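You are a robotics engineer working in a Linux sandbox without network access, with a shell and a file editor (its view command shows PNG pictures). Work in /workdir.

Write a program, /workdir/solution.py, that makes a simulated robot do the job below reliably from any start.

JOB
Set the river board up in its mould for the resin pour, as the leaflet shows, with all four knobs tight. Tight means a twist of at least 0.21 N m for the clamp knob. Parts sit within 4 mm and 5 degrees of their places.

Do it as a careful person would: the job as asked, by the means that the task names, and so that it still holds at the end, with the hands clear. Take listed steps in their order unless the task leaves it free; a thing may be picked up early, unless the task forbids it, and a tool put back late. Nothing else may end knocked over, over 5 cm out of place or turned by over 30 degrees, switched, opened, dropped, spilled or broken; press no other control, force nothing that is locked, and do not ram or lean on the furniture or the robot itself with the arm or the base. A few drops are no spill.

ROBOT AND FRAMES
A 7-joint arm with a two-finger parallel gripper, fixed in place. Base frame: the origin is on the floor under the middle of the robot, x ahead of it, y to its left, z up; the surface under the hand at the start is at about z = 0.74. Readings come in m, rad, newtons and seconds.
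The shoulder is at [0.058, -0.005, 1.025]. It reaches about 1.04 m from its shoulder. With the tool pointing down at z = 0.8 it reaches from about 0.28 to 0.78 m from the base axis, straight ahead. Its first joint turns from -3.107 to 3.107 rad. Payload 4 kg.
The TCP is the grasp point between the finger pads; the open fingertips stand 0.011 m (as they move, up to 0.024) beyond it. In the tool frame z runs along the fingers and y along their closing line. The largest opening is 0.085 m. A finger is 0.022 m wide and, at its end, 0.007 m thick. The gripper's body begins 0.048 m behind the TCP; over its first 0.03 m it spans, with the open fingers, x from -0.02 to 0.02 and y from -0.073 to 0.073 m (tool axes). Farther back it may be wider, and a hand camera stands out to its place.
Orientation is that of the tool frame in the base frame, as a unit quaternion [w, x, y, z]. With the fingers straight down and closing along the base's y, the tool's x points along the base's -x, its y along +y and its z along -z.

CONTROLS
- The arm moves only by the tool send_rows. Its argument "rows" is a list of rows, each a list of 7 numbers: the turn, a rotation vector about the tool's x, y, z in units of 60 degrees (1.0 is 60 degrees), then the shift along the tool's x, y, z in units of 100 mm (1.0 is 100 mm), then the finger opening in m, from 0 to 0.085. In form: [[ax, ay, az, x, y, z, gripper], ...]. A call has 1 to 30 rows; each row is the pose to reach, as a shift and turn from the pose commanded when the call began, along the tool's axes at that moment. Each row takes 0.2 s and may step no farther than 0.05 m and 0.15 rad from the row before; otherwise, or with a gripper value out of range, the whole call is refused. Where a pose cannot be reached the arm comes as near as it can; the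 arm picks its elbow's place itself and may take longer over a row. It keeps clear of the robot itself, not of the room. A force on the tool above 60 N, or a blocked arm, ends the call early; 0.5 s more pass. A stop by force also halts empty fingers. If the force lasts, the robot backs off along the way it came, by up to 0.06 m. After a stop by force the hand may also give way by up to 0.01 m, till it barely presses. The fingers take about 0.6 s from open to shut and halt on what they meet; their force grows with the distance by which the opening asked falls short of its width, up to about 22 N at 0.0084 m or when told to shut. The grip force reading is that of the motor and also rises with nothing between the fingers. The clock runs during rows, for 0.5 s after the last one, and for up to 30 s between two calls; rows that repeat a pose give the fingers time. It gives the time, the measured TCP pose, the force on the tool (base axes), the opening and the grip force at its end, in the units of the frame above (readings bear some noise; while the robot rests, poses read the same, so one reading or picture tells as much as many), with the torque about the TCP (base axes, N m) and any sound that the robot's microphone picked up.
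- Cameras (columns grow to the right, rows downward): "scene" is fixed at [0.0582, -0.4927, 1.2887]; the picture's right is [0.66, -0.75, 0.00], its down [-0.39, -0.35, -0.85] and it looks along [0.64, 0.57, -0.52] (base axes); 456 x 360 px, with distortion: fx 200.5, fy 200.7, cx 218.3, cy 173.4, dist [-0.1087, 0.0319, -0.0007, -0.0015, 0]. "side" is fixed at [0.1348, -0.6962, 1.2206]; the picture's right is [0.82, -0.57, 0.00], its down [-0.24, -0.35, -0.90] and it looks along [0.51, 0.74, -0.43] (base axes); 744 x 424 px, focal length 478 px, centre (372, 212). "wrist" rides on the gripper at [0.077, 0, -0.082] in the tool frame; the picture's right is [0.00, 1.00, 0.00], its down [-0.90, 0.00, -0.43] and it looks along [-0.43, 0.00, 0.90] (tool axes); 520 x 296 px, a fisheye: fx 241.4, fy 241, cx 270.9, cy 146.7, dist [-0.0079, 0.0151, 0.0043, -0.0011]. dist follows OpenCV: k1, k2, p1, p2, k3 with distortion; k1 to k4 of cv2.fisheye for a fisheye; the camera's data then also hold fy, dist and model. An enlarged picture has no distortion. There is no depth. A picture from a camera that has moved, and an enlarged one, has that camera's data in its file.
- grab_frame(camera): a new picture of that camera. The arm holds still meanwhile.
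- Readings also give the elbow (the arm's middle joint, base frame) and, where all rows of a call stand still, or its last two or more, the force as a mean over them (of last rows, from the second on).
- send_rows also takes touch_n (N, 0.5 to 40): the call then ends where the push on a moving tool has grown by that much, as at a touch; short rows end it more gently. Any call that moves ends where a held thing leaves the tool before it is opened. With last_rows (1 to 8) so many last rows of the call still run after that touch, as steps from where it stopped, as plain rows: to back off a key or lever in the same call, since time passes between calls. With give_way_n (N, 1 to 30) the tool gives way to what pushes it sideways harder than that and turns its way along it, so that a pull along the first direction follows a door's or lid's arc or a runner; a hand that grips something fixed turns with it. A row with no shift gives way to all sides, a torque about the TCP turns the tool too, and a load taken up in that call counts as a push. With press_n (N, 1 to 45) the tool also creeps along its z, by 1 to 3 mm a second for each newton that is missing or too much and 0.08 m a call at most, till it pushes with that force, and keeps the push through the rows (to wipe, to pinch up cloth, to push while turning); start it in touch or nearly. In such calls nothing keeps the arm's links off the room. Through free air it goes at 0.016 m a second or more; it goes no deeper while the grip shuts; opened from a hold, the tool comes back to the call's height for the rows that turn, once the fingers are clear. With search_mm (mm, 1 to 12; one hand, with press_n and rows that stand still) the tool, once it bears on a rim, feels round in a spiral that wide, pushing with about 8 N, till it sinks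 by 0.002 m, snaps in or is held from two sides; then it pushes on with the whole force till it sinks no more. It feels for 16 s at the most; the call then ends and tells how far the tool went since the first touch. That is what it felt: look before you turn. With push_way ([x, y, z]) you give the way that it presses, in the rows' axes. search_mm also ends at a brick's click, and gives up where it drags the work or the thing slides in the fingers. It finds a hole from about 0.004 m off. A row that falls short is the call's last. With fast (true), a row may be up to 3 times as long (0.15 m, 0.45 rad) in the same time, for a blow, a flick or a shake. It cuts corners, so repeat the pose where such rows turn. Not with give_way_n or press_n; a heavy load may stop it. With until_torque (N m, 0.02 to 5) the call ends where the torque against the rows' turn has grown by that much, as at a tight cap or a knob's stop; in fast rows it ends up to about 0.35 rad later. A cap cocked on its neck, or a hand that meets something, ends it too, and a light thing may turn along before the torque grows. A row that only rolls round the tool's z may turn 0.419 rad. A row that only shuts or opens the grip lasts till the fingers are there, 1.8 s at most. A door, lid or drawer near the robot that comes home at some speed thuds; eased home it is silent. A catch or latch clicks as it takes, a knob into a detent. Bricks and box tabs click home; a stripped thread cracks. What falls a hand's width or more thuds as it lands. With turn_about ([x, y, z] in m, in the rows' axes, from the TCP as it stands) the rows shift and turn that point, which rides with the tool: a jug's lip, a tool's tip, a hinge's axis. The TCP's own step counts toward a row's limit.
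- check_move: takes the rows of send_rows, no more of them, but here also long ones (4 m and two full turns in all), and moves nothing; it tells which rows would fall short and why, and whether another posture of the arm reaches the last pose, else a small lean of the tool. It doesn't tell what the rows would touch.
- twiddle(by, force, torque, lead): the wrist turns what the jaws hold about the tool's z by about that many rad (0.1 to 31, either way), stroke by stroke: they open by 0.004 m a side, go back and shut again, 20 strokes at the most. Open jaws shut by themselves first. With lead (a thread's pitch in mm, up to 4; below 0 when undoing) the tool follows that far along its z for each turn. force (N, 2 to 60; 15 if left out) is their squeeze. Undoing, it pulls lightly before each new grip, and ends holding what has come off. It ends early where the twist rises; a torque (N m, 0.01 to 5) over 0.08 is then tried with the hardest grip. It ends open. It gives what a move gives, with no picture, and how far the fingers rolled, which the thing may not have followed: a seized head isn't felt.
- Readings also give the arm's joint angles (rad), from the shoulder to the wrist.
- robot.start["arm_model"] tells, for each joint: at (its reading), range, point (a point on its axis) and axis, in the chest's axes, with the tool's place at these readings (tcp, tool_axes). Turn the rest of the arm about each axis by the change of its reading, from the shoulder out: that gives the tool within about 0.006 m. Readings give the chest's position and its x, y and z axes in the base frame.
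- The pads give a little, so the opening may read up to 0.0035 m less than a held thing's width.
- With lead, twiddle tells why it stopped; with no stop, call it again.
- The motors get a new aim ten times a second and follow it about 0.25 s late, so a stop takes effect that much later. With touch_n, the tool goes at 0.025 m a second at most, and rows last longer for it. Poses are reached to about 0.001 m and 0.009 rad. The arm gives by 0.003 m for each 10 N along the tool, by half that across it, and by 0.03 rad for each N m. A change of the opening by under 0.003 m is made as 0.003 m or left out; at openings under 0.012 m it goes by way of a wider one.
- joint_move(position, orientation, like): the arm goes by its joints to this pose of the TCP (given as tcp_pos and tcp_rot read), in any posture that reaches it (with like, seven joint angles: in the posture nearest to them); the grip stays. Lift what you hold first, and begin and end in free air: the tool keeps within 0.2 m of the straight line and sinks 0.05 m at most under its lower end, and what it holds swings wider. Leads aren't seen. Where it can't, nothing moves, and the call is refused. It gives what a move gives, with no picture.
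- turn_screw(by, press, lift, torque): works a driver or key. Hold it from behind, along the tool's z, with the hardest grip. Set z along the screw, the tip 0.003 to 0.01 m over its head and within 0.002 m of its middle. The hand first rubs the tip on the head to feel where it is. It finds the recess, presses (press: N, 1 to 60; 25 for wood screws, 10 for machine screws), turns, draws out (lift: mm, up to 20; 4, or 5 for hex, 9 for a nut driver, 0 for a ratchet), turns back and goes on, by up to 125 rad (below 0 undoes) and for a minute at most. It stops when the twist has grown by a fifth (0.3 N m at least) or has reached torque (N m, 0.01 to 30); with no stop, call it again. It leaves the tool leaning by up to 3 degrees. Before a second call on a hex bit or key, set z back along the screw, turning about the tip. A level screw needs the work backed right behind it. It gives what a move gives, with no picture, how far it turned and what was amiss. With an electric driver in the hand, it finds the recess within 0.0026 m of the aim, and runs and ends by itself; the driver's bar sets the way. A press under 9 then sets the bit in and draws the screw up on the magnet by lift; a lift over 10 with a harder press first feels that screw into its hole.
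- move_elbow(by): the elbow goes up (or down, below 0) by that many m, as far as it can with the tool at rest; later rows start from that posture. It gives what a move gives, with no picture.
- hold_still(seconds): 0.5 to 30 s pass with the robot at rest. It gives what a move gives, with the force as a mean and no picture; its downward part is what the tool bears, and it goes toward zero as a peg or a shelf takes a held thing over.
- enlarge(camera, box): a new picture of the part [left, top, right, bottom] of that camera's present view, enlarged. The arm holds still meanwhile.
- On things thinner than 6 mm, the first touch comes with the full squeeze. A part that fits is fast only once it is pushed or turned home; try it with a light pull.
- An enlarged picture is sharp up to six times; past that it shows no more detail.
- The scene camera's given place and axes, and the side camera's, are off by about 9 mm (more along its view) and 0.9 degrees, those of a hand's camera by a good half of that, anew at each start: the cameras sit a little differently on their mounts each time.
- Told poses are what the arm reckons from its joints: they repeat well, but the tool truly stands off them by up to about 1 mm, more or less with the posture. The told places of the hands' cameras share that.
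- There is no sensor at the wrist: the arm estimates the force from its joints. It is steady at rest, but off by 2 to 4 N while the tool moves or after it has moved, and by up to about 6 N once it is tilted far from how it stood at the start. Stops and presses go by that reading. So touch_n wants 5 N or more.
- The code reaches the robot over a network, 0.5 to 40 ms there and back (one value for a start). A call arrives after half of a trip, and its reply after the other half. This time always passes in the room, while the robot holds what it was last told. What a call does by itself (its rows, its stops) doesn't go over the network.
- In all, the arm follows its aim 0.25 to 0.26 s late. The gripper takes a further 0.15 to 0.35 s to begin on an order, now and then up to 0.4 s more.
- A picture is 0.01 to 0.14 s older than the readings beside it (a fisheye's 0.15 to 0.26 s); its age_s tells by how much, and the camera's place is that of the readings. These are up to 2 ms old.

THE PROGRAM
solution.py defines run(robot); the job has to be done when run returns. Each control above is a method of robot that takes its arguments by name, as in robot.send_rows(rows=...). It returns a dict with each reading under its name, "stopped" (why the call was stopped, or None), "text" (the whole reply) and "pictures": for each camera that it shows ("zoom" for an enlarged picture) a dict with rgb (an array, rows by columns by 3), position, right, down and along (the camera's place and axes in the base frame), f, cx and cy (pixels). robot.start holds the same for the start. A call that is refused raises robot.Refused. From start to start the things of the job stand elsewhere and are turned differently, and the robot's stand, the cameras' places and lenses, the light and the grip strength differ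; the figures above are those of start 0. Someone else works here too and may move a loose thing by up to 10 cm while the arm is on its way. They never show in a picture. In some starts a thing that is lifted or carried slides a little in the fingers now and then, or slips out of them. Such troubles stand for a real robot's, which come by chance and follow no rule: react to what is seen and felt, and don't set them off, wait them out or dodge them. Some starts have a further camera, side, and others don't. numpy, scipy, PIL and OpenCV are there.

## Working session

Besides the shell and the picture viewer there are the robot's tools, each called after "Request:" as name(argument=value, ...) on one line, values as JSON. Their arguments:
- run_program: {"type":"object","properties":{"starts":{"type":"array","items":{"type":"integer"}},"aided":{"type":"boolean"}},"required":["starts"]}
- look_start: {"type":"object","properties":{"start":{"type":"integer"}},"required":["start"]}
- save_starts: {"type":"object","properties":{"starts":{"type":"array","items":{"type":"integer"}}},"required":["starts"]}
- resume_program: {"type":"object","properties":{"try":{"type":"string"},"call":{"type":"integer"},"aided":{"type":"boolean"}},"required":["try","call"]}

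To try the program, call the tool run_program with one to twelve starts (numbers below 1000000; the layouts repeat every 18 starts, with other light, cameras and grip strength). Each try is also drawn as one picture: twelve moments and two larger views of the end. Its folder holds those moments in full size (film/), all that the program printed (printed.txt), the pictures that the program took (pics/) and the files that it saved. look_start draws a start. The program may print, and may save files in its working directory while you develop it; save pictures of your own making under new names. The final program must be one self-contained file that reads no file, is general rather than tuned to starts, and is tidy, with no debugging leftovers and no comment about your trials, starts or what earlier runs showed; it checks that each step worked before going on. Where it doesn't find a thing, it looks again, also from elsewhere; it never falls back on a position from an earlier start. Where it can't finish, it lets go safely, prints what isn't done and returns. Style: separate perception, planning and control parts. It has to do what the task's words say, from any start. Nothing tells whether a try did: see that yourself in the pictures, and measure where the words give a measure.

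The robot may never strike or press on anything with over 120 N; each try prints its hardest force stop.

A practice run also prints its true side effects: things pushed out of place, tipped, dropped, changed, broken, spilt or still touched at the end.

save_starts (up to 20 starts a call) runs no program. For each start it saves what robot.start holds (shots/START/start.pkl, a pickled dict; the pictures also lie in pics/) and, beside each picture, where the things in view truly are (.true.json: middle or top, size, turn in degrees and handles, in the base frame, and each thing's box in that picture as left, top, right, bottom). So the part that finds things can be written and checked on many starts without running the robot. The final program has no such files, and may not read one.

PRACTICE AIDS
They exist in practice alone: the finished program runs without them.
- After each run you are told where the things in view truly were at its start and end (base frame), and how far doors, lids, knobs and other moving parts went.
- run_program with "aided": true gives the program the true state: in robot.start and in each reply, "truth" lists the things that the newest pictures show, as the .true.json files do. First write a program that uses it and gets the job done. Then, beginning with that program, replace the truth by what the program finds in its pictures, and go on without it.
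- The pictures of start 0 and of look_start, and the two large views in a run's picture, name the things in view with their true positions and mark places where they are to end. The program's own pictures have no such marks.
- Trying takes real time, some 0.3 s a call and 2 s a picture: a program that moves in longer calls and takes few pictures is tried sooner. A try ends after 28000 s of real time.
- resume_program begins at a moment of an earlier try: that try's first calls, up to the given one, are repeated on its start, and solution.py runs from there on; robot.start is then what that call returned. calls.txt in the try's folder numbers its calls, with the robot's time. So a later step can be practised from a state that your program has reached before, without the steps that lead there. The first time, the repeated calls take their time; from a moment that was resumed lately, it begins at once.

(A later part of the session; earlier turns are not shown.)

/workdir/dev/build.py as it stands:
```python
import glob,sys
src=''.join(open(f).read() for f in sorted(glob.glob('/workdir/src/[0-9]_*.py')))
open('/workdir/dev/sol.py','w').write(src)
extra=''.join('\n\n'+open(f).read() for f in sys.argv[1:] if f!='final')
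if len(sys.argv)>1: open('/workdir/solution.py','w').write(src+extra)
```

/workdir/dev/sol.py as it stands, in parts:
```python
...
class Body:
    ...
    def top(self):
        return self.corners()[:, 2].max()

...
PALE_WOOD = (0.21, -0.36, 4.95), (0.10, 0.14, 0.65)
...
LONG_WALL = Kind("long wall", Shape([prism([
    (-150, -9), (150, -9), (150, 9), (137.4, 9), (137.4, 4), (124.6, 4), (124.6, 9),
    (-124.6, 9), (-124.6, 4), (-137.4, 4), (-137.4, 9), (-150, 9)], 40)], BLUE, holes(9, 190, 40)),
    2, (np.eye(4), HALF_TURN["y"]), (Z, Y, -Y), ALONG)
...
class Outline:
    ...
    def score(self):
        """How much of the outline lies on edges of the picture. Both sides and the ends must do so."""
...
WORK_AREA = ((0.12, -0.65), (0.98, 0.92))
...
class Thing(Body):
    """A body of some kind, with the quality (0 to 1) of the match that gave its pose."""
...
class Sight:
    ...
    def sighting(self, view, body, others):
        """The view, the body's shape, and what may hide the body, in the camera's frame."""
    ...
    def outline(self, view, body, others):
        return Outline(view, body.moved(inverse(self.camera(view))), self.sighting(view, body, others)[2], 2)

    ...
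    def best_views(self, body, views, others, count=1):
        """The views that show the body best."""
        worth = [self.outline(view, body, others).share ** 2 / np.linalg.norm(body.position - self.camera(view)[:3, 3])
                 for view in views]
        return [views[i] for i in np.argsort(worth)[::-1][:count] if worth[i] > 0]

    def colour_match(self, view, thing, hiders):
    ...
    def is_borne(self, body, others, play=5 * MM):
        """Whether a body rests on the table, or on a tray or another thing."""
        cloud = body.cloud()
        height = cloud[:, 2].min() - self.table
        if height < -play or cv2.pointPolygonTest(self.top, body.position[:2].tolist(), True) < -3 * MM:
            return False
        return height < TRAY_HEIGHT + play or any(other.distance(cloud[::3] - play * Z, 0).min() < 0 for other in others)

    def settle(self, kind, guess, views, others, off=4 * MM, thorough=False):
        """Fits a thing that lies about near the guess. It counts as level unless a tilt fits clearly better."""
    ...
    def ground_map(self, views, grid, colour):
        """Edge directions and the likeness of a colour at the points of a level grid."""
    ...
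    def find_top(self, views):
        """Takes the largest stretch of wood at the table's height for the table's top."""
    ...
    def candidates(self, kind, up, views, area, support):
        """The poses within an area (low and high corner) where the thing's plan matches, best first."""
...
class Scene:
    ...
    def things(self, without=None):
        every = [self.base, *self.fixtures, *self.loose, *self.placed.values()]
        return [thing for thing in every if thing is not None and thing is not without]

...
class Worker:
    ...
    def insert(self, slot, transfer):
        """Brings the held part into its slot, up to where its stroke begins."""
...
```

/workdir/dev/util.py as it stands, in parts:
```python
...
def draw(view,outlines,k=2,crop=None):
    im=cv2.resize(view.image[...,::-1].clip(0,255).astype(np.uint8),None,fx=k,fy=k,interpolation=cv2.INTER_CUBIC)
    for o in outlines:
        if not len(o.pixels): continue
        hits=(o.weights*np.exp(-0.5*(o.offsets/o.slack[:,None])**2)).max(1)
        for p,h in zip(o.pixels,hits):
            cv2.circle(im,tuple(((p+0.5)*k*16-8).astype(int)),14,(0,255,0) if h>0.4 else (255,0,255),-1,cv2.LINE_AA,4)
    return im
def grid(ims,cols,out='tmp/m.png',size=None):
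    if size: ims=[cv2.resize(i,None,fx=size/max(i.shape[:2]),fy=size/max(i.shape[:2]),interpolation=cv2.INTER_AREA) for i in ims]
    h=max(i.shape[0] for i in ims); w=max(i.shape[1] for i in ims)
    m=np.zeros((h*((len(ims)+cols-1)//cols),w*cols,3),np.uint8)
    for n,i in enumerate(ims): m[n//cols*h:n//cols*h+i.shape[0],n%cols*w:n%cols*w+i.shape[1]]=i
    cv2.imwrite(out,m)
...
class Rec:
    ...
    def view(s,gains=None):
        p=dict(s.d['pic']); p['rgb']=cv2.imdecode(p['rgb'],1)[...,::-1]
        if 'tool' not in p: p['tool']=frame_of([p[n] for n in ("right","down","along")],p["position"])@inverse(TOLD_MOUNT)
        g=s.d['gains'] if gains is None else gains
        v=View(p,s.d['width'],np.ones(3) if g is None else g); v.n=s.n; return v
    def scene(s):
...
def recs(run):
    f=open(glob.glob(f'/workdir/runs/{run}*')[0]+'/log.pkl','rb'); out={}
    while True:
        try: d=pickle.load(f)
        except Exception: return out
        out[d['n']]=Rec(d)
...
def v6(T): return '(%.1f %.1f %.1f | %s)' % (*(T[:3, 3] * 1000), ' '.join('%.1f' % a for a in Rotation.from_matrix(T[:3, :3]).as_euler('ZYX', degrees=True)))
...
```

View /workdir/tmp/m.png

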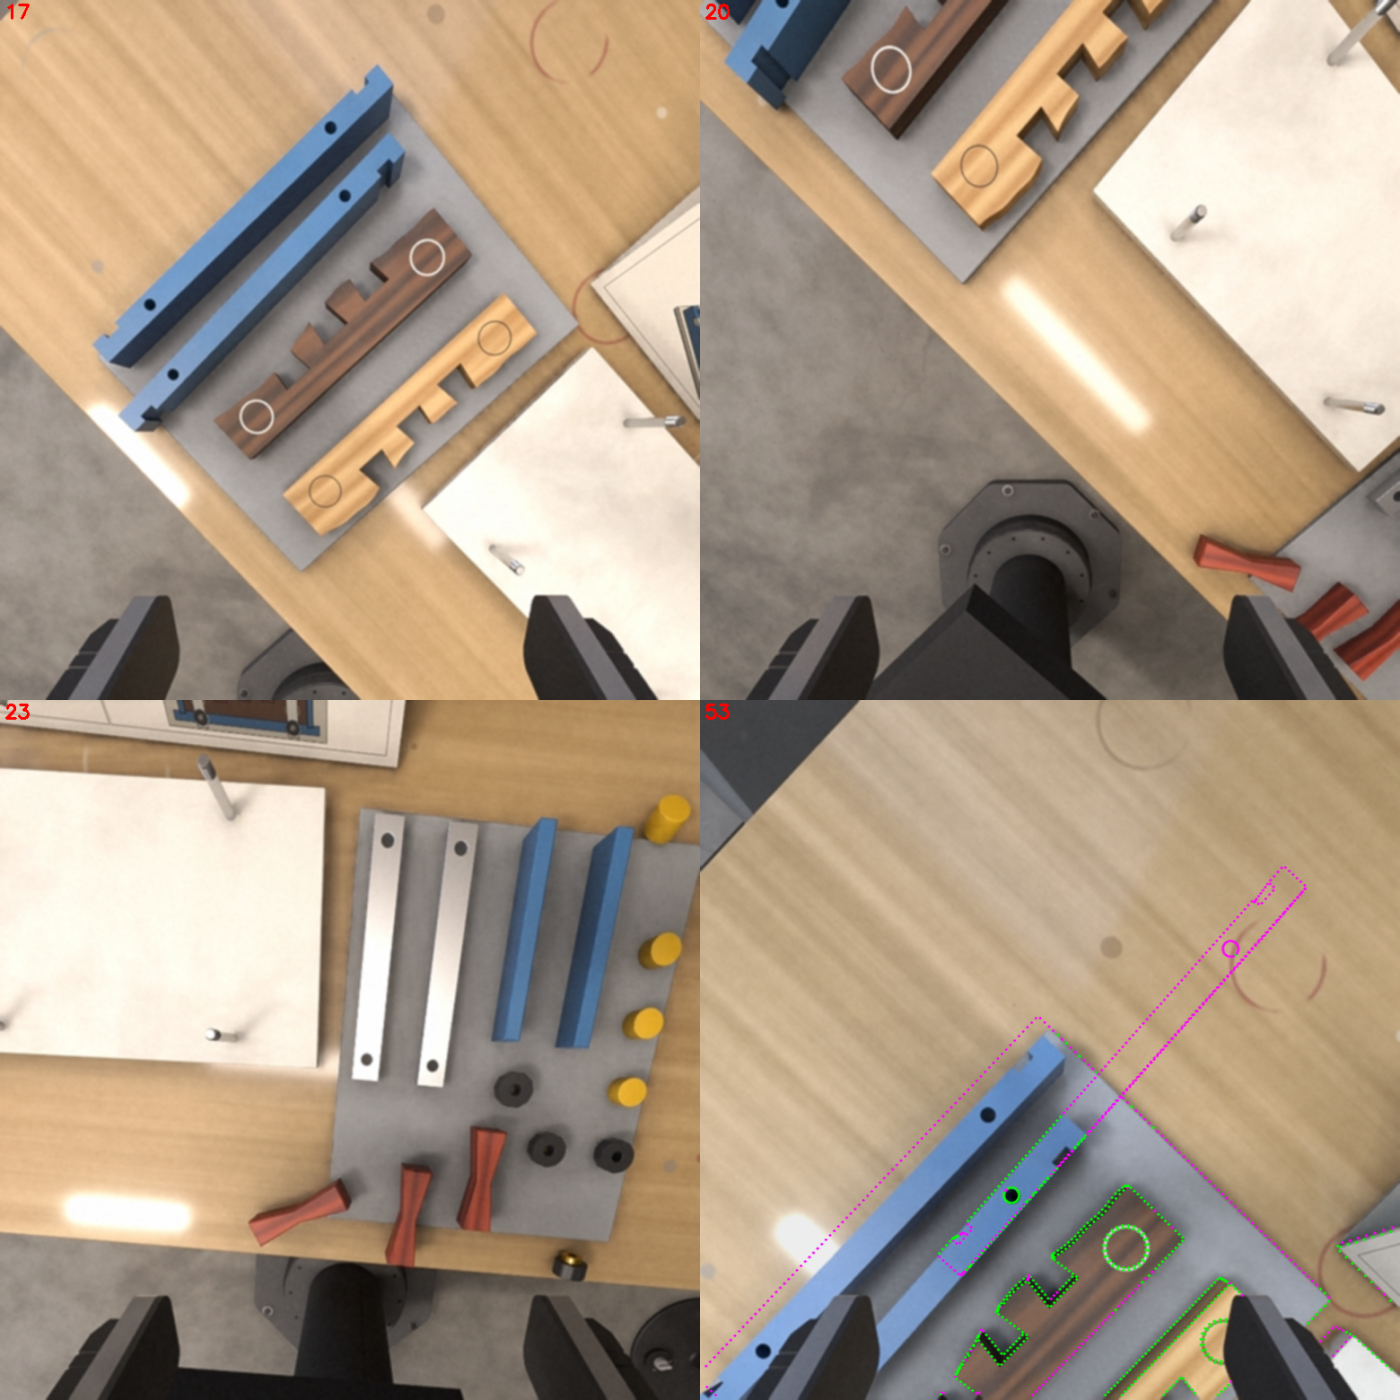

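```bash
cd /workdir && cat > tmp/d63.py <<'E'
import sys; sys.path.insert(0,'dev')
from util import *
R=recs('027_start63'); ns=sorted(R)
print(ns[:14])
sc=R[32].scene(); g=R[32].d['gains']; V=[R[n].view(g) for n in ns[:7]]
print(sc.sight.top, sc.sight.table, v6(sc.sight.mount), g)
for t in sc.fixtures: print(t.kind.name, v6(t.pose), t.quality, t.shape.size)
G=sc.sight.candidates(LONG_WALL,Z,V,WORK_AREA,sc.sight.table+0.004)
for x in G[:14]:
    b=Thing(LONG_WALL.shape,x,LONG_WALL)
    seeing=sc.sight.best_views(b,V,sc.things(),3)
    t=sc.sight.settle(LONG_WALL,x,seeing,sc.things())
    print(v6(x), sc.sight.is_borne(b,sc.things(),0.012), [v.n for v in seeing], v6(t.pose), t.quality)
E
python tmp/d63.py
```

```text
[5, 8, 11, 14, 17, 20, 23, 26, 29, 32, 35, 38, 41, 44]
[[ 1.08   0.045]
 [ 0.93   0.555]
 [ 0.91   0.575]
 [ 0.865  0.615]
 [ 0.82   0.655]
 [ 0.81   0.66 ]
 [ 0.8    0.66 ]
 [ 0.365  0.54 ]
 [ 0.355  0.535]
 [ 0.345  0.525]
 [ 0.34   0.18 ]
 [ 0.34  -0.445]
 [ 0.35  -0.455]
 [ 0.975 -0.455]
 [ 0.985 -0.445]
 [ 0.99  -0.43 ]
 [ 1.065 -0.055]
 [ 1.08   0.02 ]] 0.7394871494237774 (80.0 -0.8 -86.3 | 89.8 0.4 -25.5) [0.932 0.997 1.07 ]
leaflet (817.5 230.4 873.1 | -90.1 -0.0 60.0) 0.6184585854912636 [0.42  0.297 0.004]
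tray (548.7 -89.0 743.5 | -0.0 0.0 -0.0) 0.38868799673416327 [0.33  0.27  0.008]
tray (549.2 554.8 743.5 | 0.1 0.0 0.0) 0.36213552341169025 [0.33  0.27  0.008]
(555.5 -87.7 763.5 | 0.0 0.0 0.0) True [23, 5, 11] (554.0 -90.0 767.3 | 180.0 0.0 0.1) 0.06239430425521303
(602.3 -142.8 763.5 | 0.0 0.0 0.0) True [11, 23, 5] (603.4 -145.4 767.7 | 0.4 -0.0 -0.0) 0.10771462998835683
(563.8 -142.8 763.5 | 0.0 0.0 0.0) True [23, 11, 5] (563.3 -145.6 767.6 | 0.4 -0.1 -0.0) 0.1285325123097397
(602.3 -87.7 763.5 | 0.0 0.0 0.0) True [23, 11, 5] (603.6 -83.9 767.4 | 179.8 0.0 0.0) 0.07066048145477397
(654.7 -142.8 763.5 | 0.0 0.0 0.0) True [11, 23, 5] (652.8 -145.5 767.7 | 179.9 -0.0 0.0) 0.11286732306777789
(635.4 -142.8 763.5 | 0.0 0.0 0.0) True [11, 23, 5] (633.6 -146.0 767.6 | -180.0 0.0 0.0) 0.07144947848738196
(635.4 -87.7 763.5 | 0.0 0.0 0.0) True [11, 23, 14] (633.3 -90.5 767.7 | 179.9 0.0 0.1) 0.09729592966933502
(657.5 -87.7 763.5 | 0.0 0.0 0.0) True [11, 23, 14] (653.4 -90.4 767.8 | 179.9 -0.0 0.1) 0.11881013371064016
(671.3 -142.8 763.5 | 0.0 0.0 0.0) True [11, 23, 5] (672.1 -145.3 767.7 | 180.0 -0.0 0.0) 0.056473910730811316
(671.3 -87.7 763.5 | 0.0 0.0 0.0) True [11, 23, 14] (674.8 -90.4 767.7 | 179.8 -0.0 0.1) 0.06694770143048769
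(715.4 623.4 763.5 | 2.1 0.0 0.0) True [17] (715.5 623.6 767.0 | 2.2 0.0 0.0) 0.3426837346180199
(729.1 221.0 763.5 | 91.0 0.0 0.0) True [14, 23, 11] (729.2 221.5 758.9 | 90.3 0.0 0.0) 0.025454337082477838
(729.1 176.9 763.5 | 91.0 0.0 0.0) True [14, 23, 11] (729.1 176.0 758.9 | -89.7 -0.0 -0.0) 0.02478826076863081
(729.1 141.0 763.5 | 89.0 0.0 0.0) True [14, 23, 11] (729.5 142.2 758.9 | 90.3 0.0 0.0) 0.02213475519024982
```

```bash
cd /workdir && cat > tmp/top.py <<'E'
import sys; sys.path.insert(0,'dev')
from util import *
ims=[]
for run in sys.argv[1:]:
    R=recs(run); ns=sorted(R)
    sc=R[ns[9]].scene(); g=R[ns[9]].d['gains']; V=[R[n].view(g) for n in ns[:7]]
    xs, ys = np.arange(0, 1.2, 0.005), np.arange(-1, 1, 0.005)
    grid_ = np.stack(np.broadcast_arrays(xs[:, None], ys, sc.sight.table), -1)
    m=sc.sight.ground_map(V, grid_, PALE_WOOD)[2]
    im=cv2.cvtColor((m*255).clip(0,255).astype(np.uint8),cv2.COLOR_GRAY2BGR)
    im[m>0.3]=(im[m>0.3]*(0.6,1,1)).astype(np.uint8)
    im[m==0]=(80,0,0)
    P=lambda top:np.c_[(top[:,1]+1)/0.005,top[:,0]/0.005].astype(np.int32)
    cv2.polylines(im,[P(sc.sight.top)],True,(0,0,255))
    sc.sight.find_top(V); cv2.polylines(im,[P(sc.sight.top)],True,(0,255,0))
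    im=im[::-1,::-1].copy(); cv2.putText(im,run[-7:],(5,20),0,0.6,(0,0,255),2); ims.append(im)
grid(ims,3)
E
python tmp/top.py 027_start63 027_start31 027_start48 027_start37 027_start50 027_start70 027_start54 027_start43 027_start49 021_start27 021_start45 021_start52
```

```text
(no output)
```

View /workdir/tmp/m.png

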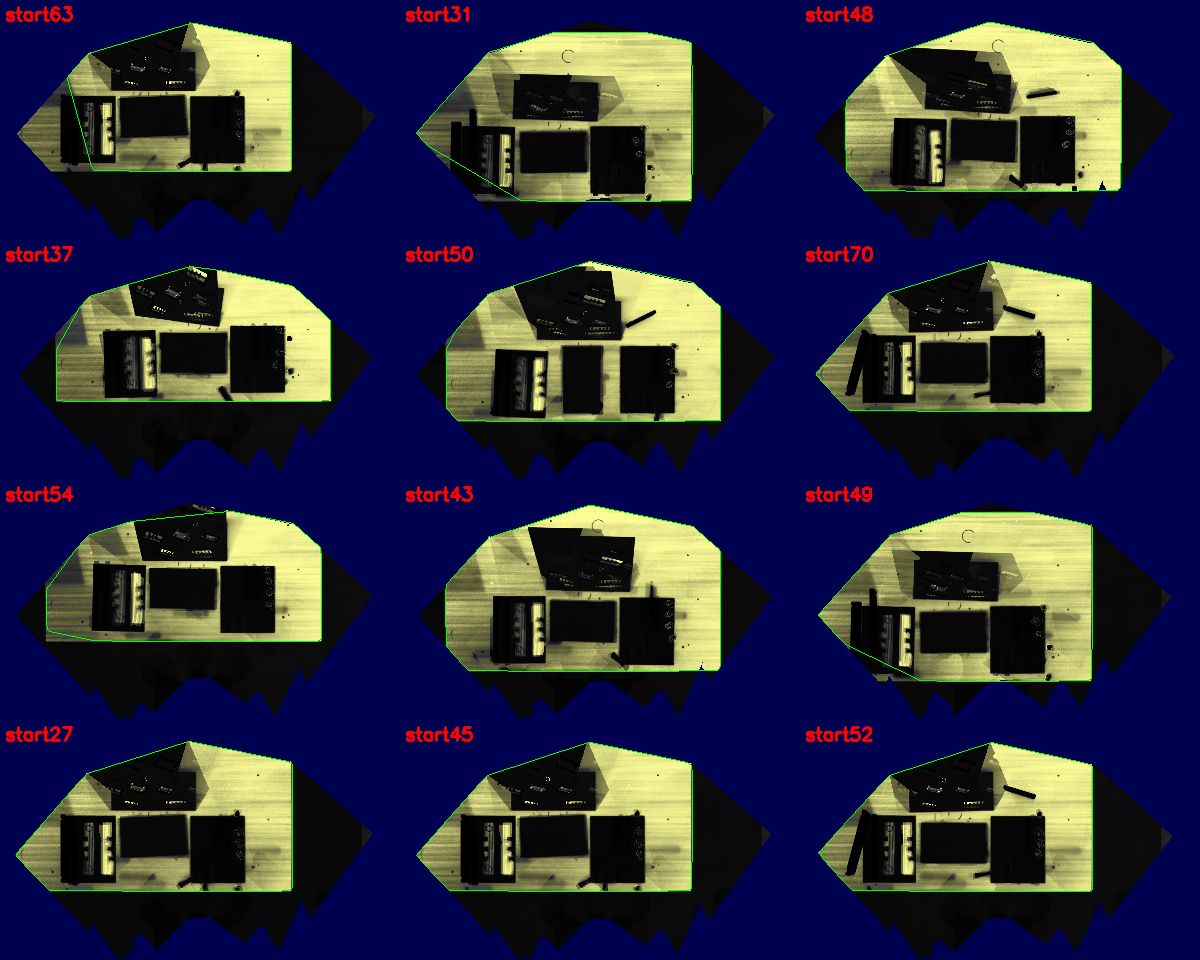

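```bash
cd /workdir && cat src/5_planning.py
```

```text
# ======================================================================================
# Planning
# ======================================================================================

DOWN = HALF_TURN["x"]            # the tool pointing down, with its camera ahead
STANDOFF = 0.05                  # how far the hand stays back from a grasp before and after it


class Kinematics:
    """The arm's postures with the elbow up, which leave the third joint at zero."""

    def __init__(self, start):
        model = start["arm_model"]
        chest = frame_of(start["chest axes"], start["chest position"])
        self.readings, self.limits = np.array(model["at"]), np.array(model["range"])
        self.axes = unit(np.array(model["axis"]) @ chest[:3, :3].T)
        self.points = carry(chest, np.array(model["point"]))
        self.tool = chest @ frame_of(model["tool_axes"], model["tcp"])
        self.shoulder, elbow, wrist = self.points[1::2]
        self.wrist = carry(inverse(self.tool), wrist)
        self.reach = np.linalg.norm(elbow - self.shoulder) + np.linalg.norm(wrist - elbow) - 8 * MM

    def forward(self, joints):
        """The tool's pose, and each joint's axis and a point on it."""
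        frame, axes, points = np.eye(4), np.empty((7, 3)), np.empty((7, 3))
        for i, turn in enumerate(joints - self.readings):
            axes[i], points[i] = frame[:3, :3] @ self.axes[i], carry(frame, self.points[i])
            step = spin(self.axes[i] * turn)
            step[:3, 3] = self.points[i] - step[:3, :3] @ self.points[i]
            frame = frame @ step
        return frame @ self.tool, axes, points

    def stretch(self, tool):
        """The vector from the shoulder to the wrist."""
        return carry(tool, self.wrist) - self.shoulder

    def within_reach(self, tool):
        """The pose, drawn in towards the robot as far as the arm needs."""
        out = self.stretch(tool)
        excess = np.hypot(*out[:2]) - np.sqrt(max(self.reach ** 2 - out[2] ** 2, 0.01))
        return shift(-max(excess, 0) * unit(out * (1, 1, 0))) @ tool

    def lean_to_reach(self, tool):
        """The turn about the TCP that brings the wrist within reach."""
        inward = (self.within_reach(tool) - tool)[:3, 3]
        return spin(np.cross(Z, inward) / np.linalg.norm(self.wrist))

    def rest(self, tool):
        """A pose high over the table in the direction of the given one, with all joints far from their limits."""
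        bearing = np.arctan2(*(tool[:3, 3] - self.shoulder)[1::-1])
        return spin(bearing * Z, self.shoulder * (1, 1, 0)) @ shift((0.45, 0, TABLE_HEIGHT + 0.38)) @ DOWN

    def solve(self, tool):
        """The joint angles that come nearest to a pose, and by how much they miss it."""
        out, free = self.stretch(tool), [0, 1, 3, 4, 5]
        bend = 2 * np.arccos(min(np.linalg.norm(out) / self.reach, 0.99))
        lean = np.arccos(unit(out)[2]) - 0.42 * bend
        joints = np.array([np.arctan2(out[1], out[0]), lean, 0, bend, 0, np.pi - lean - bend, 0])
        for _ in range(15):
            frame, axes, points = self.forward(joints)
            miss = np.r_[tool[:3, 3] - frame[:3, 3], 0.3 * (tool[:3, 2] - frame[:3, 2])]
            if np.linalg.norm(miss) < 0.3 * MM:
                break
            rates = np.c_[np.cross(axes, frame[:3, 3] - points), 0.3 * np.cross(axes, frame[:3, 2])][free]
            step = np.linalg.solve(rates @ rates.T + 1e-5 * np.eye(5), rates @ miss)
            joints[free] += step * min(1, 0.5 / np.abs(step).max())
        joints[6] = rotation_vector(inverse(frame) @ tool) @ (axes[6] @ frame[:3, :3])
        return joints, np.linalg.norm(miss)

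    def posture(self, tool):
        """The joint angles for a pose, or None where they would come near a limit."""
        if np.linalg.norm(self.stretch(tool)) > self.reach:
            return None
        joints, miss = self.solve(tool)
        room = np.minimum(joints - self.limits[:, 0], self.limits[:, 1] - joints)
        return joints if miss < MM and room.min() > 0.06 and room[6] > 0.3 and joints[5] > 0.25 else None


class Obstacles:
    """Bodies to keep clear of, on the table's top."""

    def __init__(self, bodies, table):
        self.clouds = [body.cloud() for body in bodies]
        self.lows, self.highs = (np.array([end(cloud, 0) for cloud in self.clouds]) for end in (np.min, np.max))
        self.table = table

    def clearance(self, bodies, frame, enough):
        """How far bodies that ride on a frame stay from the obstacles, up to enough."""
        gap = enough
        for body in bodies:
            body = body.moved(frame)
            corners = body.corners()
            gap = min(gap, corners[:, 2].min() - self.table)
            low, high = corners.min(0) - max(gap, 0), corners.max(0) + max(gap, 0)
            for i in np.flatnonzero(((self.lows < high) & (self.highs > low)).all(1)):
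                near = self.clouds[i][((self.clouds[i] > low) & (self.clouds[i] < high)).all(1)]
                gap = body.distance(near, max(gap, 0)).min(initial=gap)
        return gap

    def top_near(self, body, margin):
        """The height of the highest obstacle that a body would pass if it went straight up or down."""
        outline = cv2.minAreaRect(body.corners()[:, :2].astype(np.float32))
        frame = inverse(spin(outline[2] * DEG * Z, (*outline[0], 0)))
        points = carry(frame, np.vstack(self.clouds))
        return points[(np.abs(points[:, :2]) < np.divide(outline[1], 2) + margin).all(1), 2].max(initial=self.table)


@dataclass(eq=False)
class Grasp:
    """The tool's pose in a held thing's frame, the thing's width there and how deep it sits."""
    tool: np.ndarray
    width: float
    bite: float
    cost: float


@functools.cache
def grasps(kind):
    """All the ways to hold a thing of a kind."""
    found = []
    closings = [turn[:3, 1] for turn in ROUND] if kind.is_round else [Y, -Y, Z, -Z]
    for closing, hold, angle in itertools.product(closings, kind.holds, range(0, 360, 15)):
        way = spin(angle * DEG * closing)[:3, :3] @ (Z if kind.is_round else X)
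        frame = frame_of([np.cross(closing, way), closing, way], hold * MM * X)
        points = carry(inverse(frame), kind.shape.cloud)
        for depth in np.array([5, 0, -5, -7.5]) * MM:
            between = points[(np.abs(points[:, 0]) < 11 * MM) & (points[:, 2] < depth)]
            bite = depth - between[np.abs(between[:, 0]) < 3 * MM, 2].min(initial=depth)
            if 6.5 * MM < bite < 45 * MM:
                low, high = between[:, 1].min(), between[:, 1].max()
                tool = frame @ shift((0, (low + high) / 2, depth - fingertip(high - low)))
                off_middle = abs(hold) / (10 if kind is KEY and abs(closing[1]) > 0.5 else 50)
                shallow = max(0, 18 - bite / MM)
                found.append(Grasp(tool, high - low, bite, off_middle + shallow * (0.1 + 0.2 * off_middle)))
    return found


@dataclass(eq=False)
class Pickup:
    """A grasp with the tool's pose (in the thing's frame) and the opening at which the fingers close."""
    grasp: Grasp
    tool: np.ndarray
    opening: float
    cost: float


@dataclass(eq=False)
class Transfer:
    """A pickup, the pose to bring the thing to (its slot, if final), and the opening at which to leave it there."""
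    pickup: Pickup
    goal: np.ndarray
    opening: float
    cost: float
    is_final: bool = False


@dataclass(eq=False)
class Drag:
    """The pose of the shut fingers on top of a thing, and how far they slide it from there."""
    tool: np.ndarray
    stroke: np.ndarray


def lean_of(tool):
    return np.arccos(np.clip(-tool[2, 2], -1, 1))


def upward(thing):
    """Which of its own axes a thing has up, by the first name that its symmetry allows."""
    if thing.kind.is_round and abs(thing.pose[2, 2]) < 0.7:
        return X
    axes = (Z, X, -X, Y, -Y, -Z)
    up = max(axes, key=lambda axis: thing.pose[2, :3] @ axis)
    return next(axis for axis in axes if any(turn[:3, :3] @ up @ axis > 0.9 for turn in thing.kind.same))


def next_rests(up):
    """The directions that a quarter turn in the hand should bring up, on the way to z up."""
    return (Z,) if up[2] > 0.9 or abs(up[0]) > 0.9 else (X, -X)


class Planner:
    """Chooses grasps, places, viewpoints and routes among the things of the scene."""

    def __init__(self, start, scene):
        self.arm, self.scene = Kinematics(start), scene
        self.column = Body(COLUMN, shift(self.arm.shoulder))

    def obstacles(self, without=None, extra=()):
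        """The things of the scene. The fingertips may graze a tray, so these count as a little lower."""
        bodies = [thing.moved(shift(-1.5 * MM * Z * (thing.kind in TRAYS))) for thing in self.scene.things(without)]
        return Obstacles([*bodies, *extra, self.column], self.scene.sight.table)

    def route(self, start, roll, end, bodies, obstacles):
        """Poses that lead from start to end (the last joint now at roll), as low as is safe; or None."""
        first, last = self.arm.solve(start)[0], self.arm.solve(end)[0]
        first[6] += 2 * np.pi * np.round((roll - first[6]) / (2 * np.pi))
        count = int(max(apart(start, end)[0] / 0.02, np.abs(last - first).max() / 0.06)) + 4
        shares = np.linspace(0, 1, count + 1)[1:-1]
        frames = [self.arm.forward(first + share * (last - first))[0] for share in shares]
        for frame, share in zip(frames, shares):
            frame[2, 3] = start[2, 3] + share * (end[2, 3] - start[2, 3])
        gaps = [max(obstacles.clearance(bodies, frame, 0.02), 0) - 2 * MM for frame in (start, end)]
        needs = [min(0.02, *(gap + 0.1 * apart(frame, other)[0] for gap, other in zip(gaps, (start, end))))
                 for frame in frames]
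        most_bend = max(self.arm.limits[5, 1], first[5]) + 0.02
        for rise, pull in ((0, 0), (2, 0), (4, 0), (7, 0), (10, 0), (5, 8), (10, 8), (15, 0), (15, 10), (25, 15)):
            path = [self.arm.within_reach(shift(bulge * (rise * Z - pull * unit(frame[:3, 3] * (1, 1, 0)))) @ frame)
                    for frame, bulge in zip(frames, 0.01 * np.sqrt(np.sin(np.pi * shares)))]
            if (all(obstacles.clearance(bodies, frame, need) >= need for frame, need in zip(path, needs))
                    and all(self.arm.solve(frame)[0][5] < most_bend for frame in path[::3])):
                return path + [end]
        return None

    def detour(self, start, roll, end, bodies, obstacles):
        """Like route, but by way of a pose behind the end, or of one high up."""
        behind = [shift(rise * Z) @ end @ shift(-back * Z) for back in (0.06, 0.12) for rise in (0, 0.1, 0.2)]
        aloft = [shift(rise * Z) @ self.arm.rest(spin(turn * DEG * Z) @ end)
                 for turn in (0, 25, -25, 50, -50) for rise in (0, 0.1)]
        for via in behind + aloft:
            joints = self.arm.posture(via)
            if joints is not None and obstacles.clearance(bodies, via, 0.02) >= 0.02:
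                last = self.route(via, joints[6], end, bodies, obstacles)
                first = last and self.route(start, roll, via, bodies, obstacles)
                if first:
                    return first + last
        return None

    def viewpoints(self, target, distance, heading, sides, bodies, obstacles):
        """Poses, shifted sideways by each of sides, from which the camera sees a target; or None."""
        out = unit((target - self.arm.shoulder) * (1, 1, 0))
        options = itertools.product((12, 0, 24, 36, -12), (0, 45, -45, 90, -90, 135, -135), (0, 0.05, 0.1))
        for lean, yaw, extra in sorted(options, key=lambda o: abs(o[0] - 10) + abs(o[1] - heading) / 3 + 400 * o[2]):
            turn = spin(lean * DEG * np.cross(out, Z)) @ spin((np.arctan2(out[1], out[0]) + yaw * DEG) * Z) @ DOWN
            eye = target - (distance + extra) * (turn @ spin(-12 * DEG * Y))[:3, 2]
            tools = [shift(eye) @ turn @ shift(side * Y - TOLD_MOUNT[:3, 3]) for side in sides]
            hidden = any(thing.blocks(eye, target[None])[0] for thing in self.scene.fixtures if thing.kind is LEAFLET)
            if not hidden and all(self.arm.posture(tool) is not None and obstacles.clearance(bodies, tool, 0.02) >= 0.02
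                                  for tool in tools):
                return tools
        return None

    def has_reach(self, tool, rise):
        """Whether the arm is long enough for a pose, and to rise and to back off from it."""
        ends = (tool, shift(rise * Z) @ tool, tool @ shift(-STANDOFF * Z))
        return max(np.linalg.norm(self.arm.stretch(end)) for end in ends) < self.arm.reach

    def strain(self, tool, rise):
        """How awkward a pose is from which the hand must also rise and back off; None if it can't be had."""
        joints = self.arm.posture(tool) if self.has_reach(tool, rise) else None
        if joints is None or self.arm.posture(tool @ shift(-STANDOFF * Z)) is None:
            return None
        return 0.6 * (joints[6] / 2.7) ** 4 + 0.1 * joints[4] ** 2 + max(0.6 - joints[5], 0)

    @staticmethod
    def room(tool, width, gaps, obstacles):
        """The opening that keeps the hand clearest on its way to or from a grasp, and the cost of a tight fit."""
        best, opening = 0.7 * MM, None
        for gap in gaps:
            trial = min(width + 2 * gap * MM, MAX_OPENING)
            clear = 5 * MM
            for back in (fingertip(trial) - fingertip(width), 0.015, 0.03, STANDOFF):
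                if clear > best:
                    clear = obstacles.clearance(hand(trial), tool @ shift(-back * Z), clear)
            if clear > best + 0.2 * MM:
                best, opening = clear, trial
        return opening, 0.12 * (5 - best / MM) ** 2

    def pickups(self, thing, ups, lean, obstacles):
        """Ways to take a thing that let it be set down with one of ups up and the tool leaning by no
        more than lean. The plainest come first. Out of reach, the hand may come at it askew."""
        options = []
        for grasp in grasps(thing.kind):
            leans = [np.arccos(np.clip(-grasp.tool[:3, 2] @ up, -1, 1)) for up in ups
                     if abs(grasp.tool[:3, 1] @ up) < 0.1]
            if min(leans, default=np.pi) > lean + DEG or abs(thing.pose[2, :3] @ grasp.tool[:3, 1]) > 0.65:
                continue
            middle = shift((fingertip(grasp.width) - grasp.bite / 2) * Z)
            for roll in (0,) if thing.kind.is_round else sorted(range(-30, 31, 3), key=abs):
                tool = grasp.tool @ middle @ spin(roll * DEG * X) @ inverse(middle)
                slant = lean_of(thing.pose @ tool)
                if slant < 66 * DEG and self.has_reach(thing.pose @ tool, 0.025):
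                    options.append((grasp.cost + 3 * min(leans) + slant + slant ** 2 + abs(roll) / 5, grasp, tool))
                    break
        for cost, grasp, tool in sorted(options, key=lambda option: option[0]):
            strain = self.strain(thing.pose @ tool, 0.025)
            if strain is not None:
                opening, tight = self.room(thing.pose @ tool, grasp.width, (11, 7, 4.5, 2.5), obstacles)
                if opening:
                    yield Pickup(grasp, tool, opening, cost + strain + tight), cost

    def putdown(self, tool, width, lean, rise, obstacles):
        """The opening at which to let go with the tool at that pose (None if it can't be), and the cost."""
        strain = self.strain(tool, rise) if lean_of(tool) < lean + DEG else None
        if strain is None:
            return None, 0
        opening, tight = self.room(tool, width, (5, 3, 2), obstacles)
        return opening, strain + tight

    def allows(self, tool, width):
        """Whether the arm can take a pose, and the hand finds room there."""
        joints, _ = self.arm.solve(tool)
        return (0.15 < joints[5] < 1.95 and np.linalg.norm(self.arm.stretch(tool)) < self.arm.reach + 4 * MM
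                and self.obstacles().clearance(hand(width), tool, 0) > -1.5 * MM)

    def transfer(self, thing, goals, lean, rise):
        """The best way to bring a thing to one of the goals in one grasp, or None."""
        here, there = self.obstacles(), self.obstacles(thing, [Body(thing.shape, goals[0])])
        ups = np.unique(np.round([goal[2, :3] for goal in goals], 3), axis=0)
        known, best = {}, None
        for count, (pickup, least) in enumerate(self.pickups(thing, ups, lean, here)):
            if best and (least > best.cost - 0.3 or count > 40):
                break
            for goal in goals:
                tool = goal @ pickup.grasp.tool
                key = tuple(np.round(tool + 1e-6, 3).flat)
                if key not in known:
                    known[key] = self.putdown(tool, pickup.grasp.width, lean, rise, there)
                opening, cost = known[key]
                if opening and (best is None or pickup.cost + cost < best.cost):
                    best = Transfer(pickup, goal, opening, pickup.cost + cost, is_final=True)
        return best

    def free_spots(self, thing, up):
        """Poses with that direction up on flat, free places that the arm reaches well, the best first."""
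        frame = resting(thing.kind, up, 0)
        xs, ys = np.meshgrid(np.arange(0.2, 0.8, 0.02), np.arange(-0.7, 0.7, 0.02))
        spots = np.c_[xs.ravel(), ys.ravel(), np.full(xs.size, self.scene.sight.table + 4 * MM)]
        rim = np.array([cv2.pointPolygonTest(self.scene.sight.top, spot[:2].tolist(), True) for spot in spots])
        edge = np.min([rim - 0.03] + [np.abs(tray.shape.solids[0].outline_distance(carry(inverse(tray.pose), spots)))
                                      for tray in self.scene.fixtures if tray.kind in TRAYS], axis=0)
        others = np.vstack([other.cloud()[::9, :2] for other in self.scene.things()
                            if other is not thing and other.kind not in TRAYS])
        free = spatial.cKDTree(others).query(spots[:, :2])[0]
        size = np.linalg.norm(carry(frame, thing.shape.corners)[:, :2], axis=1).max()
        radius = np.linalg.norm((spots - self.arm.shoulder)[:, :2], axis=1)
        merit = (np.minimum(free - size, 0.09) + 3 * np.minimum(edge - size, 0.015) + np.minimum(rim, 0.12) / 2
                 - 1.5 * (radius - 0.5) ** 2 - 0.05 * np.linalg.norm(spots - thing.position, axis=1))
        merit[(rim < 0.05) | (free < 0.02) | (edge < 0.01)] = -np.inf
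        for _ in range(12):
            spot = spots[np.argmax(merit)]
            if merit.max() > -np.inf:
                merit[np.linalg.norm(spots - spot, axis=1) < 0.05] = -np.inf
                for yaw in range(0, 360, 30):
                    place = shift(spot * (1, 1, 0)) @ spin(yaw * DEG * Z) @ frame
                    levels = self.scene.sight.levels_under(Body(thing.shape, place), self.scene.things(thing))
                    if len(levels) == 1 and levels[0] < self.scene.sight.table + 0.01:
                        yield shift(levels[0] * Z) @ place

    def spare_place(self, thing, tool, width):
        """A free place for a thing that is held with the tool at that pose in its frame, and the opening."""
        up = max((X, -X, Y, -Y, Z, -Z), key=lambda axis: thing.pose[2, :3] @ axis)
        for place in self.free_spots(thing, up):
            tips = min(pad.moved(place @ tool).bottom for pad in gripper(width)[:2])
            place = shift(max(Body(thing.shape, place).bottom + 4 * MM - tips, 0) * Z) @ place
            there = self.obstacles(extra=[Body(thing.shape, place)])
            opening, cost = self.putdown(place @ tool, width, 61 * DEG, 0.04, there)
            if opening and cost < 1.5:
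                return place, opening
        return None

    def staging(self, thing, ups):
        """A way to set a thing down at a free place with one of ups up, from where it can be taken further."""
        for up in ups:
            pickups = [pickup for pickup, _ in itertools.islice(self.pickups(thing, [up], 61 * DEG, self.obstacles()), 8)]
            options = []
            for place in self.free_spots(thing, up) if pickups else ():
                staged = Thing(thing.shape, place, thing.kind)
                there = self.obstacles(thing, [staged])
                for pickup in sorted(pickups, key=lambda pickup: pickup.cost):
                    opening, cost = self.putdown(place @ pickup.grasp.tool, pickup.grasp.width, 61 * DEG, 0.04, there)
                    if opening:
                        onward = next(self.pickups(staged, next_rests(up), 61 * DEG * (up[2] < 0.9), there), None)
                        if onward:
                            options.append(Transfer(pickup, place, opening, pickup.cost + cost + onward[0].cost))
                        break
                if len(options) > 5:
                    break
            if options:
                return min(options, key=lambda option: option.cost)
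        return None

    def touches(self, thing, heading, obstacles):
        """The poses in which the shut fingers rest on top of a thing, from its middle outwards."""
        cloud = thing.cloud()
        for along, aside, yaw in itertools.product(sorted({0, *thing.kind.holds}, key=abs), (0, 4, -4), (0, 90, 180, 270)):
            spot = carry(shift(thing.position) @ heading, np.array([along, aside, 0]) * MM)
            spot[2] = cloud[np.linalg.norm((cloud - spot)[:, :2], axis=1) < 9 * MM, 2].max(initial=0)
            lean = self.arm.lean_to_reach(shift(spot + (fingertip(0) + STANDOFF) * Z) @ DOWN)
            tool = shift(spot) @ lean @ heading @ spin(yaw * DEG * Z) @ DOWN @ shift(-fingertip(0) * Z)
            if self.arm.posture(tool) is not None and all(
                    obstacles.clearance(hand(0), shift(rise * Z) @ tool, MM) >= MM for rise in (0, 0.02, STANDOFF)):
                yield tool

    def drag(self, thing, ups):
        """A slide that takes a hemmed-in thing to where it can be gripped, or at least elsewhere; or None."""
        around, lift = self.obstacles(thing), 2 * MM * Z
        heading = spin(np.arctan2(thing.pose[1, 0], thing.pose[0, 0]) * Z)
        slack = around.clearance([thing], shift(lift), 0) - 1.5 * MM
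        tools = list(itertools.islice(self.touches(thing, heading, around), 4))

        def is_clear(tool, stroke):
            return (around.clearance([thing], shift(stroke + lift), 0) > slack
                    and around.clearance(hand(0), shift(stroke) @ tool, MM) > 0
                    and self.arm.posture(shift(stroke) @ tool) is not None
                    and cv2.pointPolygonTest(self.scene.sight.top, (thing.position + stroke)[:2].tolist(), True) > 0.03)

        def cost(drag):
            moved, length = thing.moved(shift(drag.stroke)), np.linalg.norm(drag.stroke)
            onward = next(self.pickups(moved, ups, 61 * DEG, self.obstacles(thing, [moved])), None)
            return onward[0].cost + 10 * length if onward else 50 - length

        options = []
        for turn in range(0, 360, 45) if tools and thing.top - thing.bottom < 0.06 else ():
            strokes = np.outer(np.arange(1, 13) * 0.01, (heading @ spin(turn * DEG * Z))[:3, 0])
            runs = [[Drag(tool, stroke) for stroke in itertools.takewhile(functools.partial(is_clear, tool), strokes)]
                    for tool in tools]
            options += max(runs, key=len)[::-3]
        return min(options, key=cost, default=None)
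```

```bash
cd /workdir && grep -v ' \. ' runs/027_start48/log.txt | cut -c1-250 | sed -n '14,95p'
```

```text
  31   57.3  > fill [slot long wall[ 0. 79.]] 
  31   57.3   > inspect [long wall(440.3 512.0 768.3 | -1.7 -0.0 0.1)q0.69 0] 
  37   94.2    review [v34 v37] long wall(440.1 511.7 769.0 | -1.7 0.0 0.2)q0.65 gone [] 0.7s
  37   94.2   < transfer long wall(440.1 511.7 769.0 | -1.7 0.0 0.2)q0.65 -> transfer[pickup[(0.0 0.0 19.3 | 0.0 0.0 180.0) w18.0 b25 o40.0 c0.01] goal(575.5 78.0 780.1 | 88.2 -0.0 -0.0) o28.0 c0.06] 
  37   94.2   > pick [long wall(440.1 511.7 769.0 | -1.7 0.0 0.2)q0.65 pickup[(0.0 0.0 19.3 | 0.0 0.0 180.0) w18.0 b25 o40.0 c0.01] [v34 v37]] 
  45  107.3   ! pick the long wall slipped out of the fingers
  45  107.3  ! fill the long wall slipped out of the fingers
  45  107.3  > recover [] 
  53  117.3   < search long wall -> [long wall(440.2 511.9 768.8 | -1.9 0.0 0.2)q0.61] 2.1s
  53  117.3   > look_at_mould [] 
  59  125.5  > fill [slot long wall[ 0. 79.]] 
  59  125.5   > inspect [long wall(438.9 462.4 769.5 | -1.7 -0.0 -0.2)q0.66 0] 
  65  133.5    review [v62 v65] long wall(438.8 463.1 768.9 | -1.7 -0.0 0.2)q0.67 gone [] 0.8s
  65  133.5   < transfer long wall(438.8 463.1 768.9 | -1.7 -0.0 0.2)q0.67 -> transfer[pickup[(0.0 0.0 19.3 | 0.0 0.0 180.0) w18.0 b25 o32.0 c0.01] goal(575.5 78.0 780.1 | 88.2 -0.0 -0.0) o28.0 c0.05] 
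  65  133.5   > pick [long wall(438.8 463.1 768.9 | -1.7 -0.0 0.2)q0.67 pickup[(0.0 0.0 19.3 | 0.0 0.0 180.0) w18.0 b25 o32.0 c0.01] [v62 v65]] 
  73  147.2   > insert [slot long wall[ 0. 79.] transfer[pickup[(0.0 0.0 19.3 | 0.0 0.0 180.0) w18.0 b25 o32.0 c0.01] goal(575.5 78.0 780.1 | 88.2 -0.0 -0.0) o28.0 c0.05]] 
  74  148.5   ! insert the long wall slipped out of the fingers
  74  148.5  ! fill the long wall slipped out of the fingers
  74  148.5  > recover [] 
  82  157.7   < search long wall -> [] 24.6s
  82  157.7   > look_at_mould [] 
  88  187.6  > fill [slot long wall[ 0. 79.]] 
  88  187.6   > inspect [long wall(440.2 511.9 768.8 | -1.9 0.0 0.2)q0.61 0] 
  94  194.8    review [v91 v94] long wall(440.2 511.9 768.8 | -1.9 -0.0 0.2)q0.68 gone [] 1.3s
  94  194.8   < transfer long wall(440.2 511.9 768.8 | -1.9 -0.0 0.2)q0.68 -> transfer[pickup[(0.0 0.0 19.3 | 0.0 0.0 180.0) w18.0 b25 o40.0 c0.01] goal(575.5 78.0 780.1 | 88.2 -0.0 -0.0) o28.0 c0.06] 
  94  194.8   > pick [long wall(440.2 511.9 768.8 | -1.9 -0.0 0.2)q0.68 pickup[(0.0 0.0 19.3 | 0.0 0.0 180.0) w18.0 b25 o40.0 c0.01] [v91 v94]] 
 102  208.6   > insert [slot long wall[ 0. 79.] transfer[pickup[(0.0 0.0 19.3 | 0.0 0.0 180.0) w18.0 b25 o40.0 c0.01] goal(575.5 78.0 780.1 | 88.2 -0.0 -0.0) o28.0 c0.06]] 
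 105  213.4    < in_hand  -> long wall(0.3 -0.1 18.9 | -0.0 -0.1 180.0)q0.87 
 105  213.4    moved 0.0 -0.1 -0.4 -0.0 0.2 -0.0 0.87
 106  214.3    > lower [(575.4 77.8 799.0 | 88.2 -0.1 -180.0) 0.0710] 
 109  220.8    < lower  -> 0.0010 
 109  220.8   > release [0.0280] 
 111  224.4   > look_at_mould [0] 
 117  231.4   < find_at slot long wall[ 0. 79.] -> long wall(575.7 78.1 780.6 | 88.3 0.0 -0.1)q0.66 
 117  231.4  > fill [slot long wall[  0. -79.]] 
 117  231.4   > survey [-4] 
 138  257.0   review [v120 v123 v126 v129 v132 v135 v138] None gone [] 2.9s
 138  257.0   < search long wall -> [long wall(460.6 429.9 767.3 | -177.5 0.0 -55.7)q0.67] 43.0s
 138  257.0   > inspect [long wall(460.6 429.9 767.3 | -177.5 0.0 -55.7)q0.67 0] 
 144  294.4    review [v141 v144] long wall(460.0 429.7 767.4 | -177.6 0.1 -55.8)q0.72 gone [] 2.2s
 144  294.4   < staging long wall(460.0 429.7 767.4 | -177.6 0.1 -55.8)q0.72 -> transfer[pickup[(13.7 -23.7 0.0 | -150.0 0.0 90.0) w40.0 b7 o49.0 c5.79] goal(360.0 580.0 890.0 | 30.0 -90.0 0.0) o50.0 c10.02] 6.6s
 144  294.4   > pick [long wall(460.0 429.7 767.4 | -177.6 0.1 -55.8)q0.72 pickup[(13.7 -23.7 0.0 | -150.0 0.0 90.0) w40.0 b7 o49.0 c5.79] [v141 v144]] 
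 152  315.6   > set_down [(360.0 580.0 890.0 | 30.0 -90.0 0.0) 0.0500] 
 156  325.2    < in_hand  -> long wall(0.3 0.1 27.6 | 179.9 30.0 90.0)q0.84 
 156  325.2    moved 0.3 0.1 -0.1 0.0 0.1 -0.0 0.84
 156  325.2    > lower [(372.0 559.4 904.0 | -60.1 60.0 179.9) 0.0040] 
 159  329.3    < lower  -> 0.0004 
 159  329.3    > release [0.0500] 
 161  332.6   > inspect [long wall(360.0 580.0 890.5 | -41.0 -89.7 71.3)q0.84] 
 168  342.7    review [v165 v168] long wall(359.3 579.9 890.6 | 106.4 89.9 -103.2)q0.56 gone [] 1.4s
 168  342.7   < staging long wall(359.3 579.9 890.6 | 106.4 89.9 -103.2)q0.56 -> transfer[pickup[(-17.2 0.0 17.2 | 0.0 -45.0 180.0) w18.0 b31 o40.0 c3.97] goal(400.0 640.0 760.0 | 0.0 0.0 0.0) o28.0 c5.09] 1.9s
 168  342.7   > pick [long wall(359.3 579.9 890.6 | 106.4 89.9 -103.2)q0.56 pickup[(-17.2 0.0 17.2 | 0.0 -45.0 180.0) w18.0 b31 o40.0 c3.97] [v165 v168]] 
 177  362.2   > set_down [(400.0 640.0 760.0 | 0.0 0.0 0.0) 0.0280] 
 181  372.5    < in_hand  -> long wall(-0.4 0.0 23.4 | 0.1 -44.9 -180.0)q0.87 
 181  372.5    moved 0.2 0.0 0.0 0.0 0.1 0.1 0.87
 181  372.5    > lower [(383.7 640.0 776.9 | 0.1 -44.9 179.9) 0.0040] 
 184  377.1    < lower  -> 0.0001 
 184  377.1    > release [0.0280] 
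 186  379.6   > inspect [long wall(400.5 640.5 760.2 | 0.0 -0.3 -0.1)q0.87] 
 192  386.1    review [v189 v192] long wall(400.4 640.1 761.0 | 0.1 0.0 0.1)q0.67 gone [] 0.8s
 192  386.1   < transfer long wall(400.4 640.1 761.0 | 0.1 0.0 0.1)q0.67 -> transfer[pickup[(0.0 -0.6 19.2 | 0.0 0.0 -177.0) w18.0 b25 o40.0 c0.67] goal(417.7 83.3 780.1 | -91.8 0.0 -0.0) o28.0 c0.90] 
 192  386.1   > pick [long wall(400.4 640.1 761.0 | 0.1 0.0 0.1)q0.67 pickup[(0.0 -0.6 19.2 | 0.0 0.0 -177.0) w18.0 b25 o40.0 c0.67] [v189 v192]] 
 200  399.1   ! pick the long wall slipped out of the fingers
 200  399.1  ! fill the long wall slipped out of the fingers
 200  399.1  > recover [] 
 208  409.4   < search long wall -> [long wall(400.6 677.9 749.5 | -177.7 0.0 -90.0)q0.68] 2.8s
 208  409.4   > look_at_mould [] 
 214  418.9  > fill [slot long wall[  0. -79.]] 
 214  418.9   > inspect [long wall(400.6 677.9 749.5 | -177.7 0.0 -90.0)q0.68 0] 
 220  427.2    review [v217 v220] long wall(400.6 677.8 749.6 | -177.8 -0.0 -90.0)q0.79 gone [] 0.6s
 220  427.2   < staging long wall(400.6 677.8 749.6 | -177.8 -0.0 -90.0)q0.79 -> transfer[pickup[(15.8 -15.8 -0.0 | -135.0 0.0 90.0) w40.0 b14 o62.0 c4.51] goal(360.0 500.0 898.0 | 0.0 -90.0 0.0) o50.0 c8.66] 5.8s
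 220  427.2   > pick [long wall(400.6 677.8 749.6 | -177.8 -0.0 -90.0)q0.79 pickup[(15.8 -15.8 -0.0 | -135.0 0.0 90.0) w40.0 b14 o62.0 c4.51] [v217 v220]] 
 228  446.5   > set_down [(360.0 500.0 898.0 | 0.0 -90.0 0.0) 0.0500] 
 232  453.2    < in_hand  -> long wall(0.1 0.0 22.8 | -180.0 45.5 90.0)q0.85 
 232  453.2    moved -0.3 0.0 0.2 0.0 -0.1 0.0 0.85
 232  453.2    > lower [(360.0 484.1 914.4 | -90.0 44.5 -180.0) 0.0040] 
 235  457.7    < lower  -> 0.0000 
 235  457.7    > release [0.0500] 
 237  460.0   > inspect [long wall(360.4 500.1 898.1 | -35.1 -89.9 35.0)q0.85] 
 244  469.8    < search long wall -> [] 3.8s
 244  469.8    review [v241 v244] long wall(360.0 500.4 898.4 | 81.3 89.9 -98.2)q0.41 gone [long wall(360.0 500.4 898.4 | 81.3 89.9 -98.2)q0.41] 5.4s
 244  469.8   > survey [8] 
```

```bash
cd /workdir && cat > tmp/d48.py <<'E'
import sys; sys.path.insert(0,'dev')
from util import *
R=recs('027_start48'); ims=[]
for ns in ((165,168),(241,244)):
    sc=R[ns[0]].scene(); V=[R[n].view() for n in ns]
    t=[t for t in sc.loose if t.kind is LONG_WALL][0]
    f=sc.sight.settle(t.kind,t.pose,V,sc.things(t),thorough=True)
    print(v6(t.pose),v6(f.pose),f.quality)
    for v in V:
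        o=sc.sight.outline(v,f,sc.things(t)); print(o.share,o.score(),sc.sight.colour_match(v,f,sc.sight.sighting(v,f,sc.things(t))[2]))
        ims.append(draw(v,[o],1.5))
grid(ims,2,size=600)
E
python tmp/d48.py
```

```text
(360.0 580.0 890.5 | -41.0 -89.7 71.3) (359.3 579.9 890.6 | 106.4 89.9 -103.2) 0.5557278065064322
1.0 0.6170806347033874 0.81197274
1.0 0.49437497830947685 0.6095646
(360.4 500.1 898.1 | -35.1 -89.9 35.0) (360.0 500.4 898.4 | 81.3 89.9 -98.2) 0.4092690754567608
1.0 0.3713154988326304 0.81925493
1.0 0.4472226520808912 0.6068094
```

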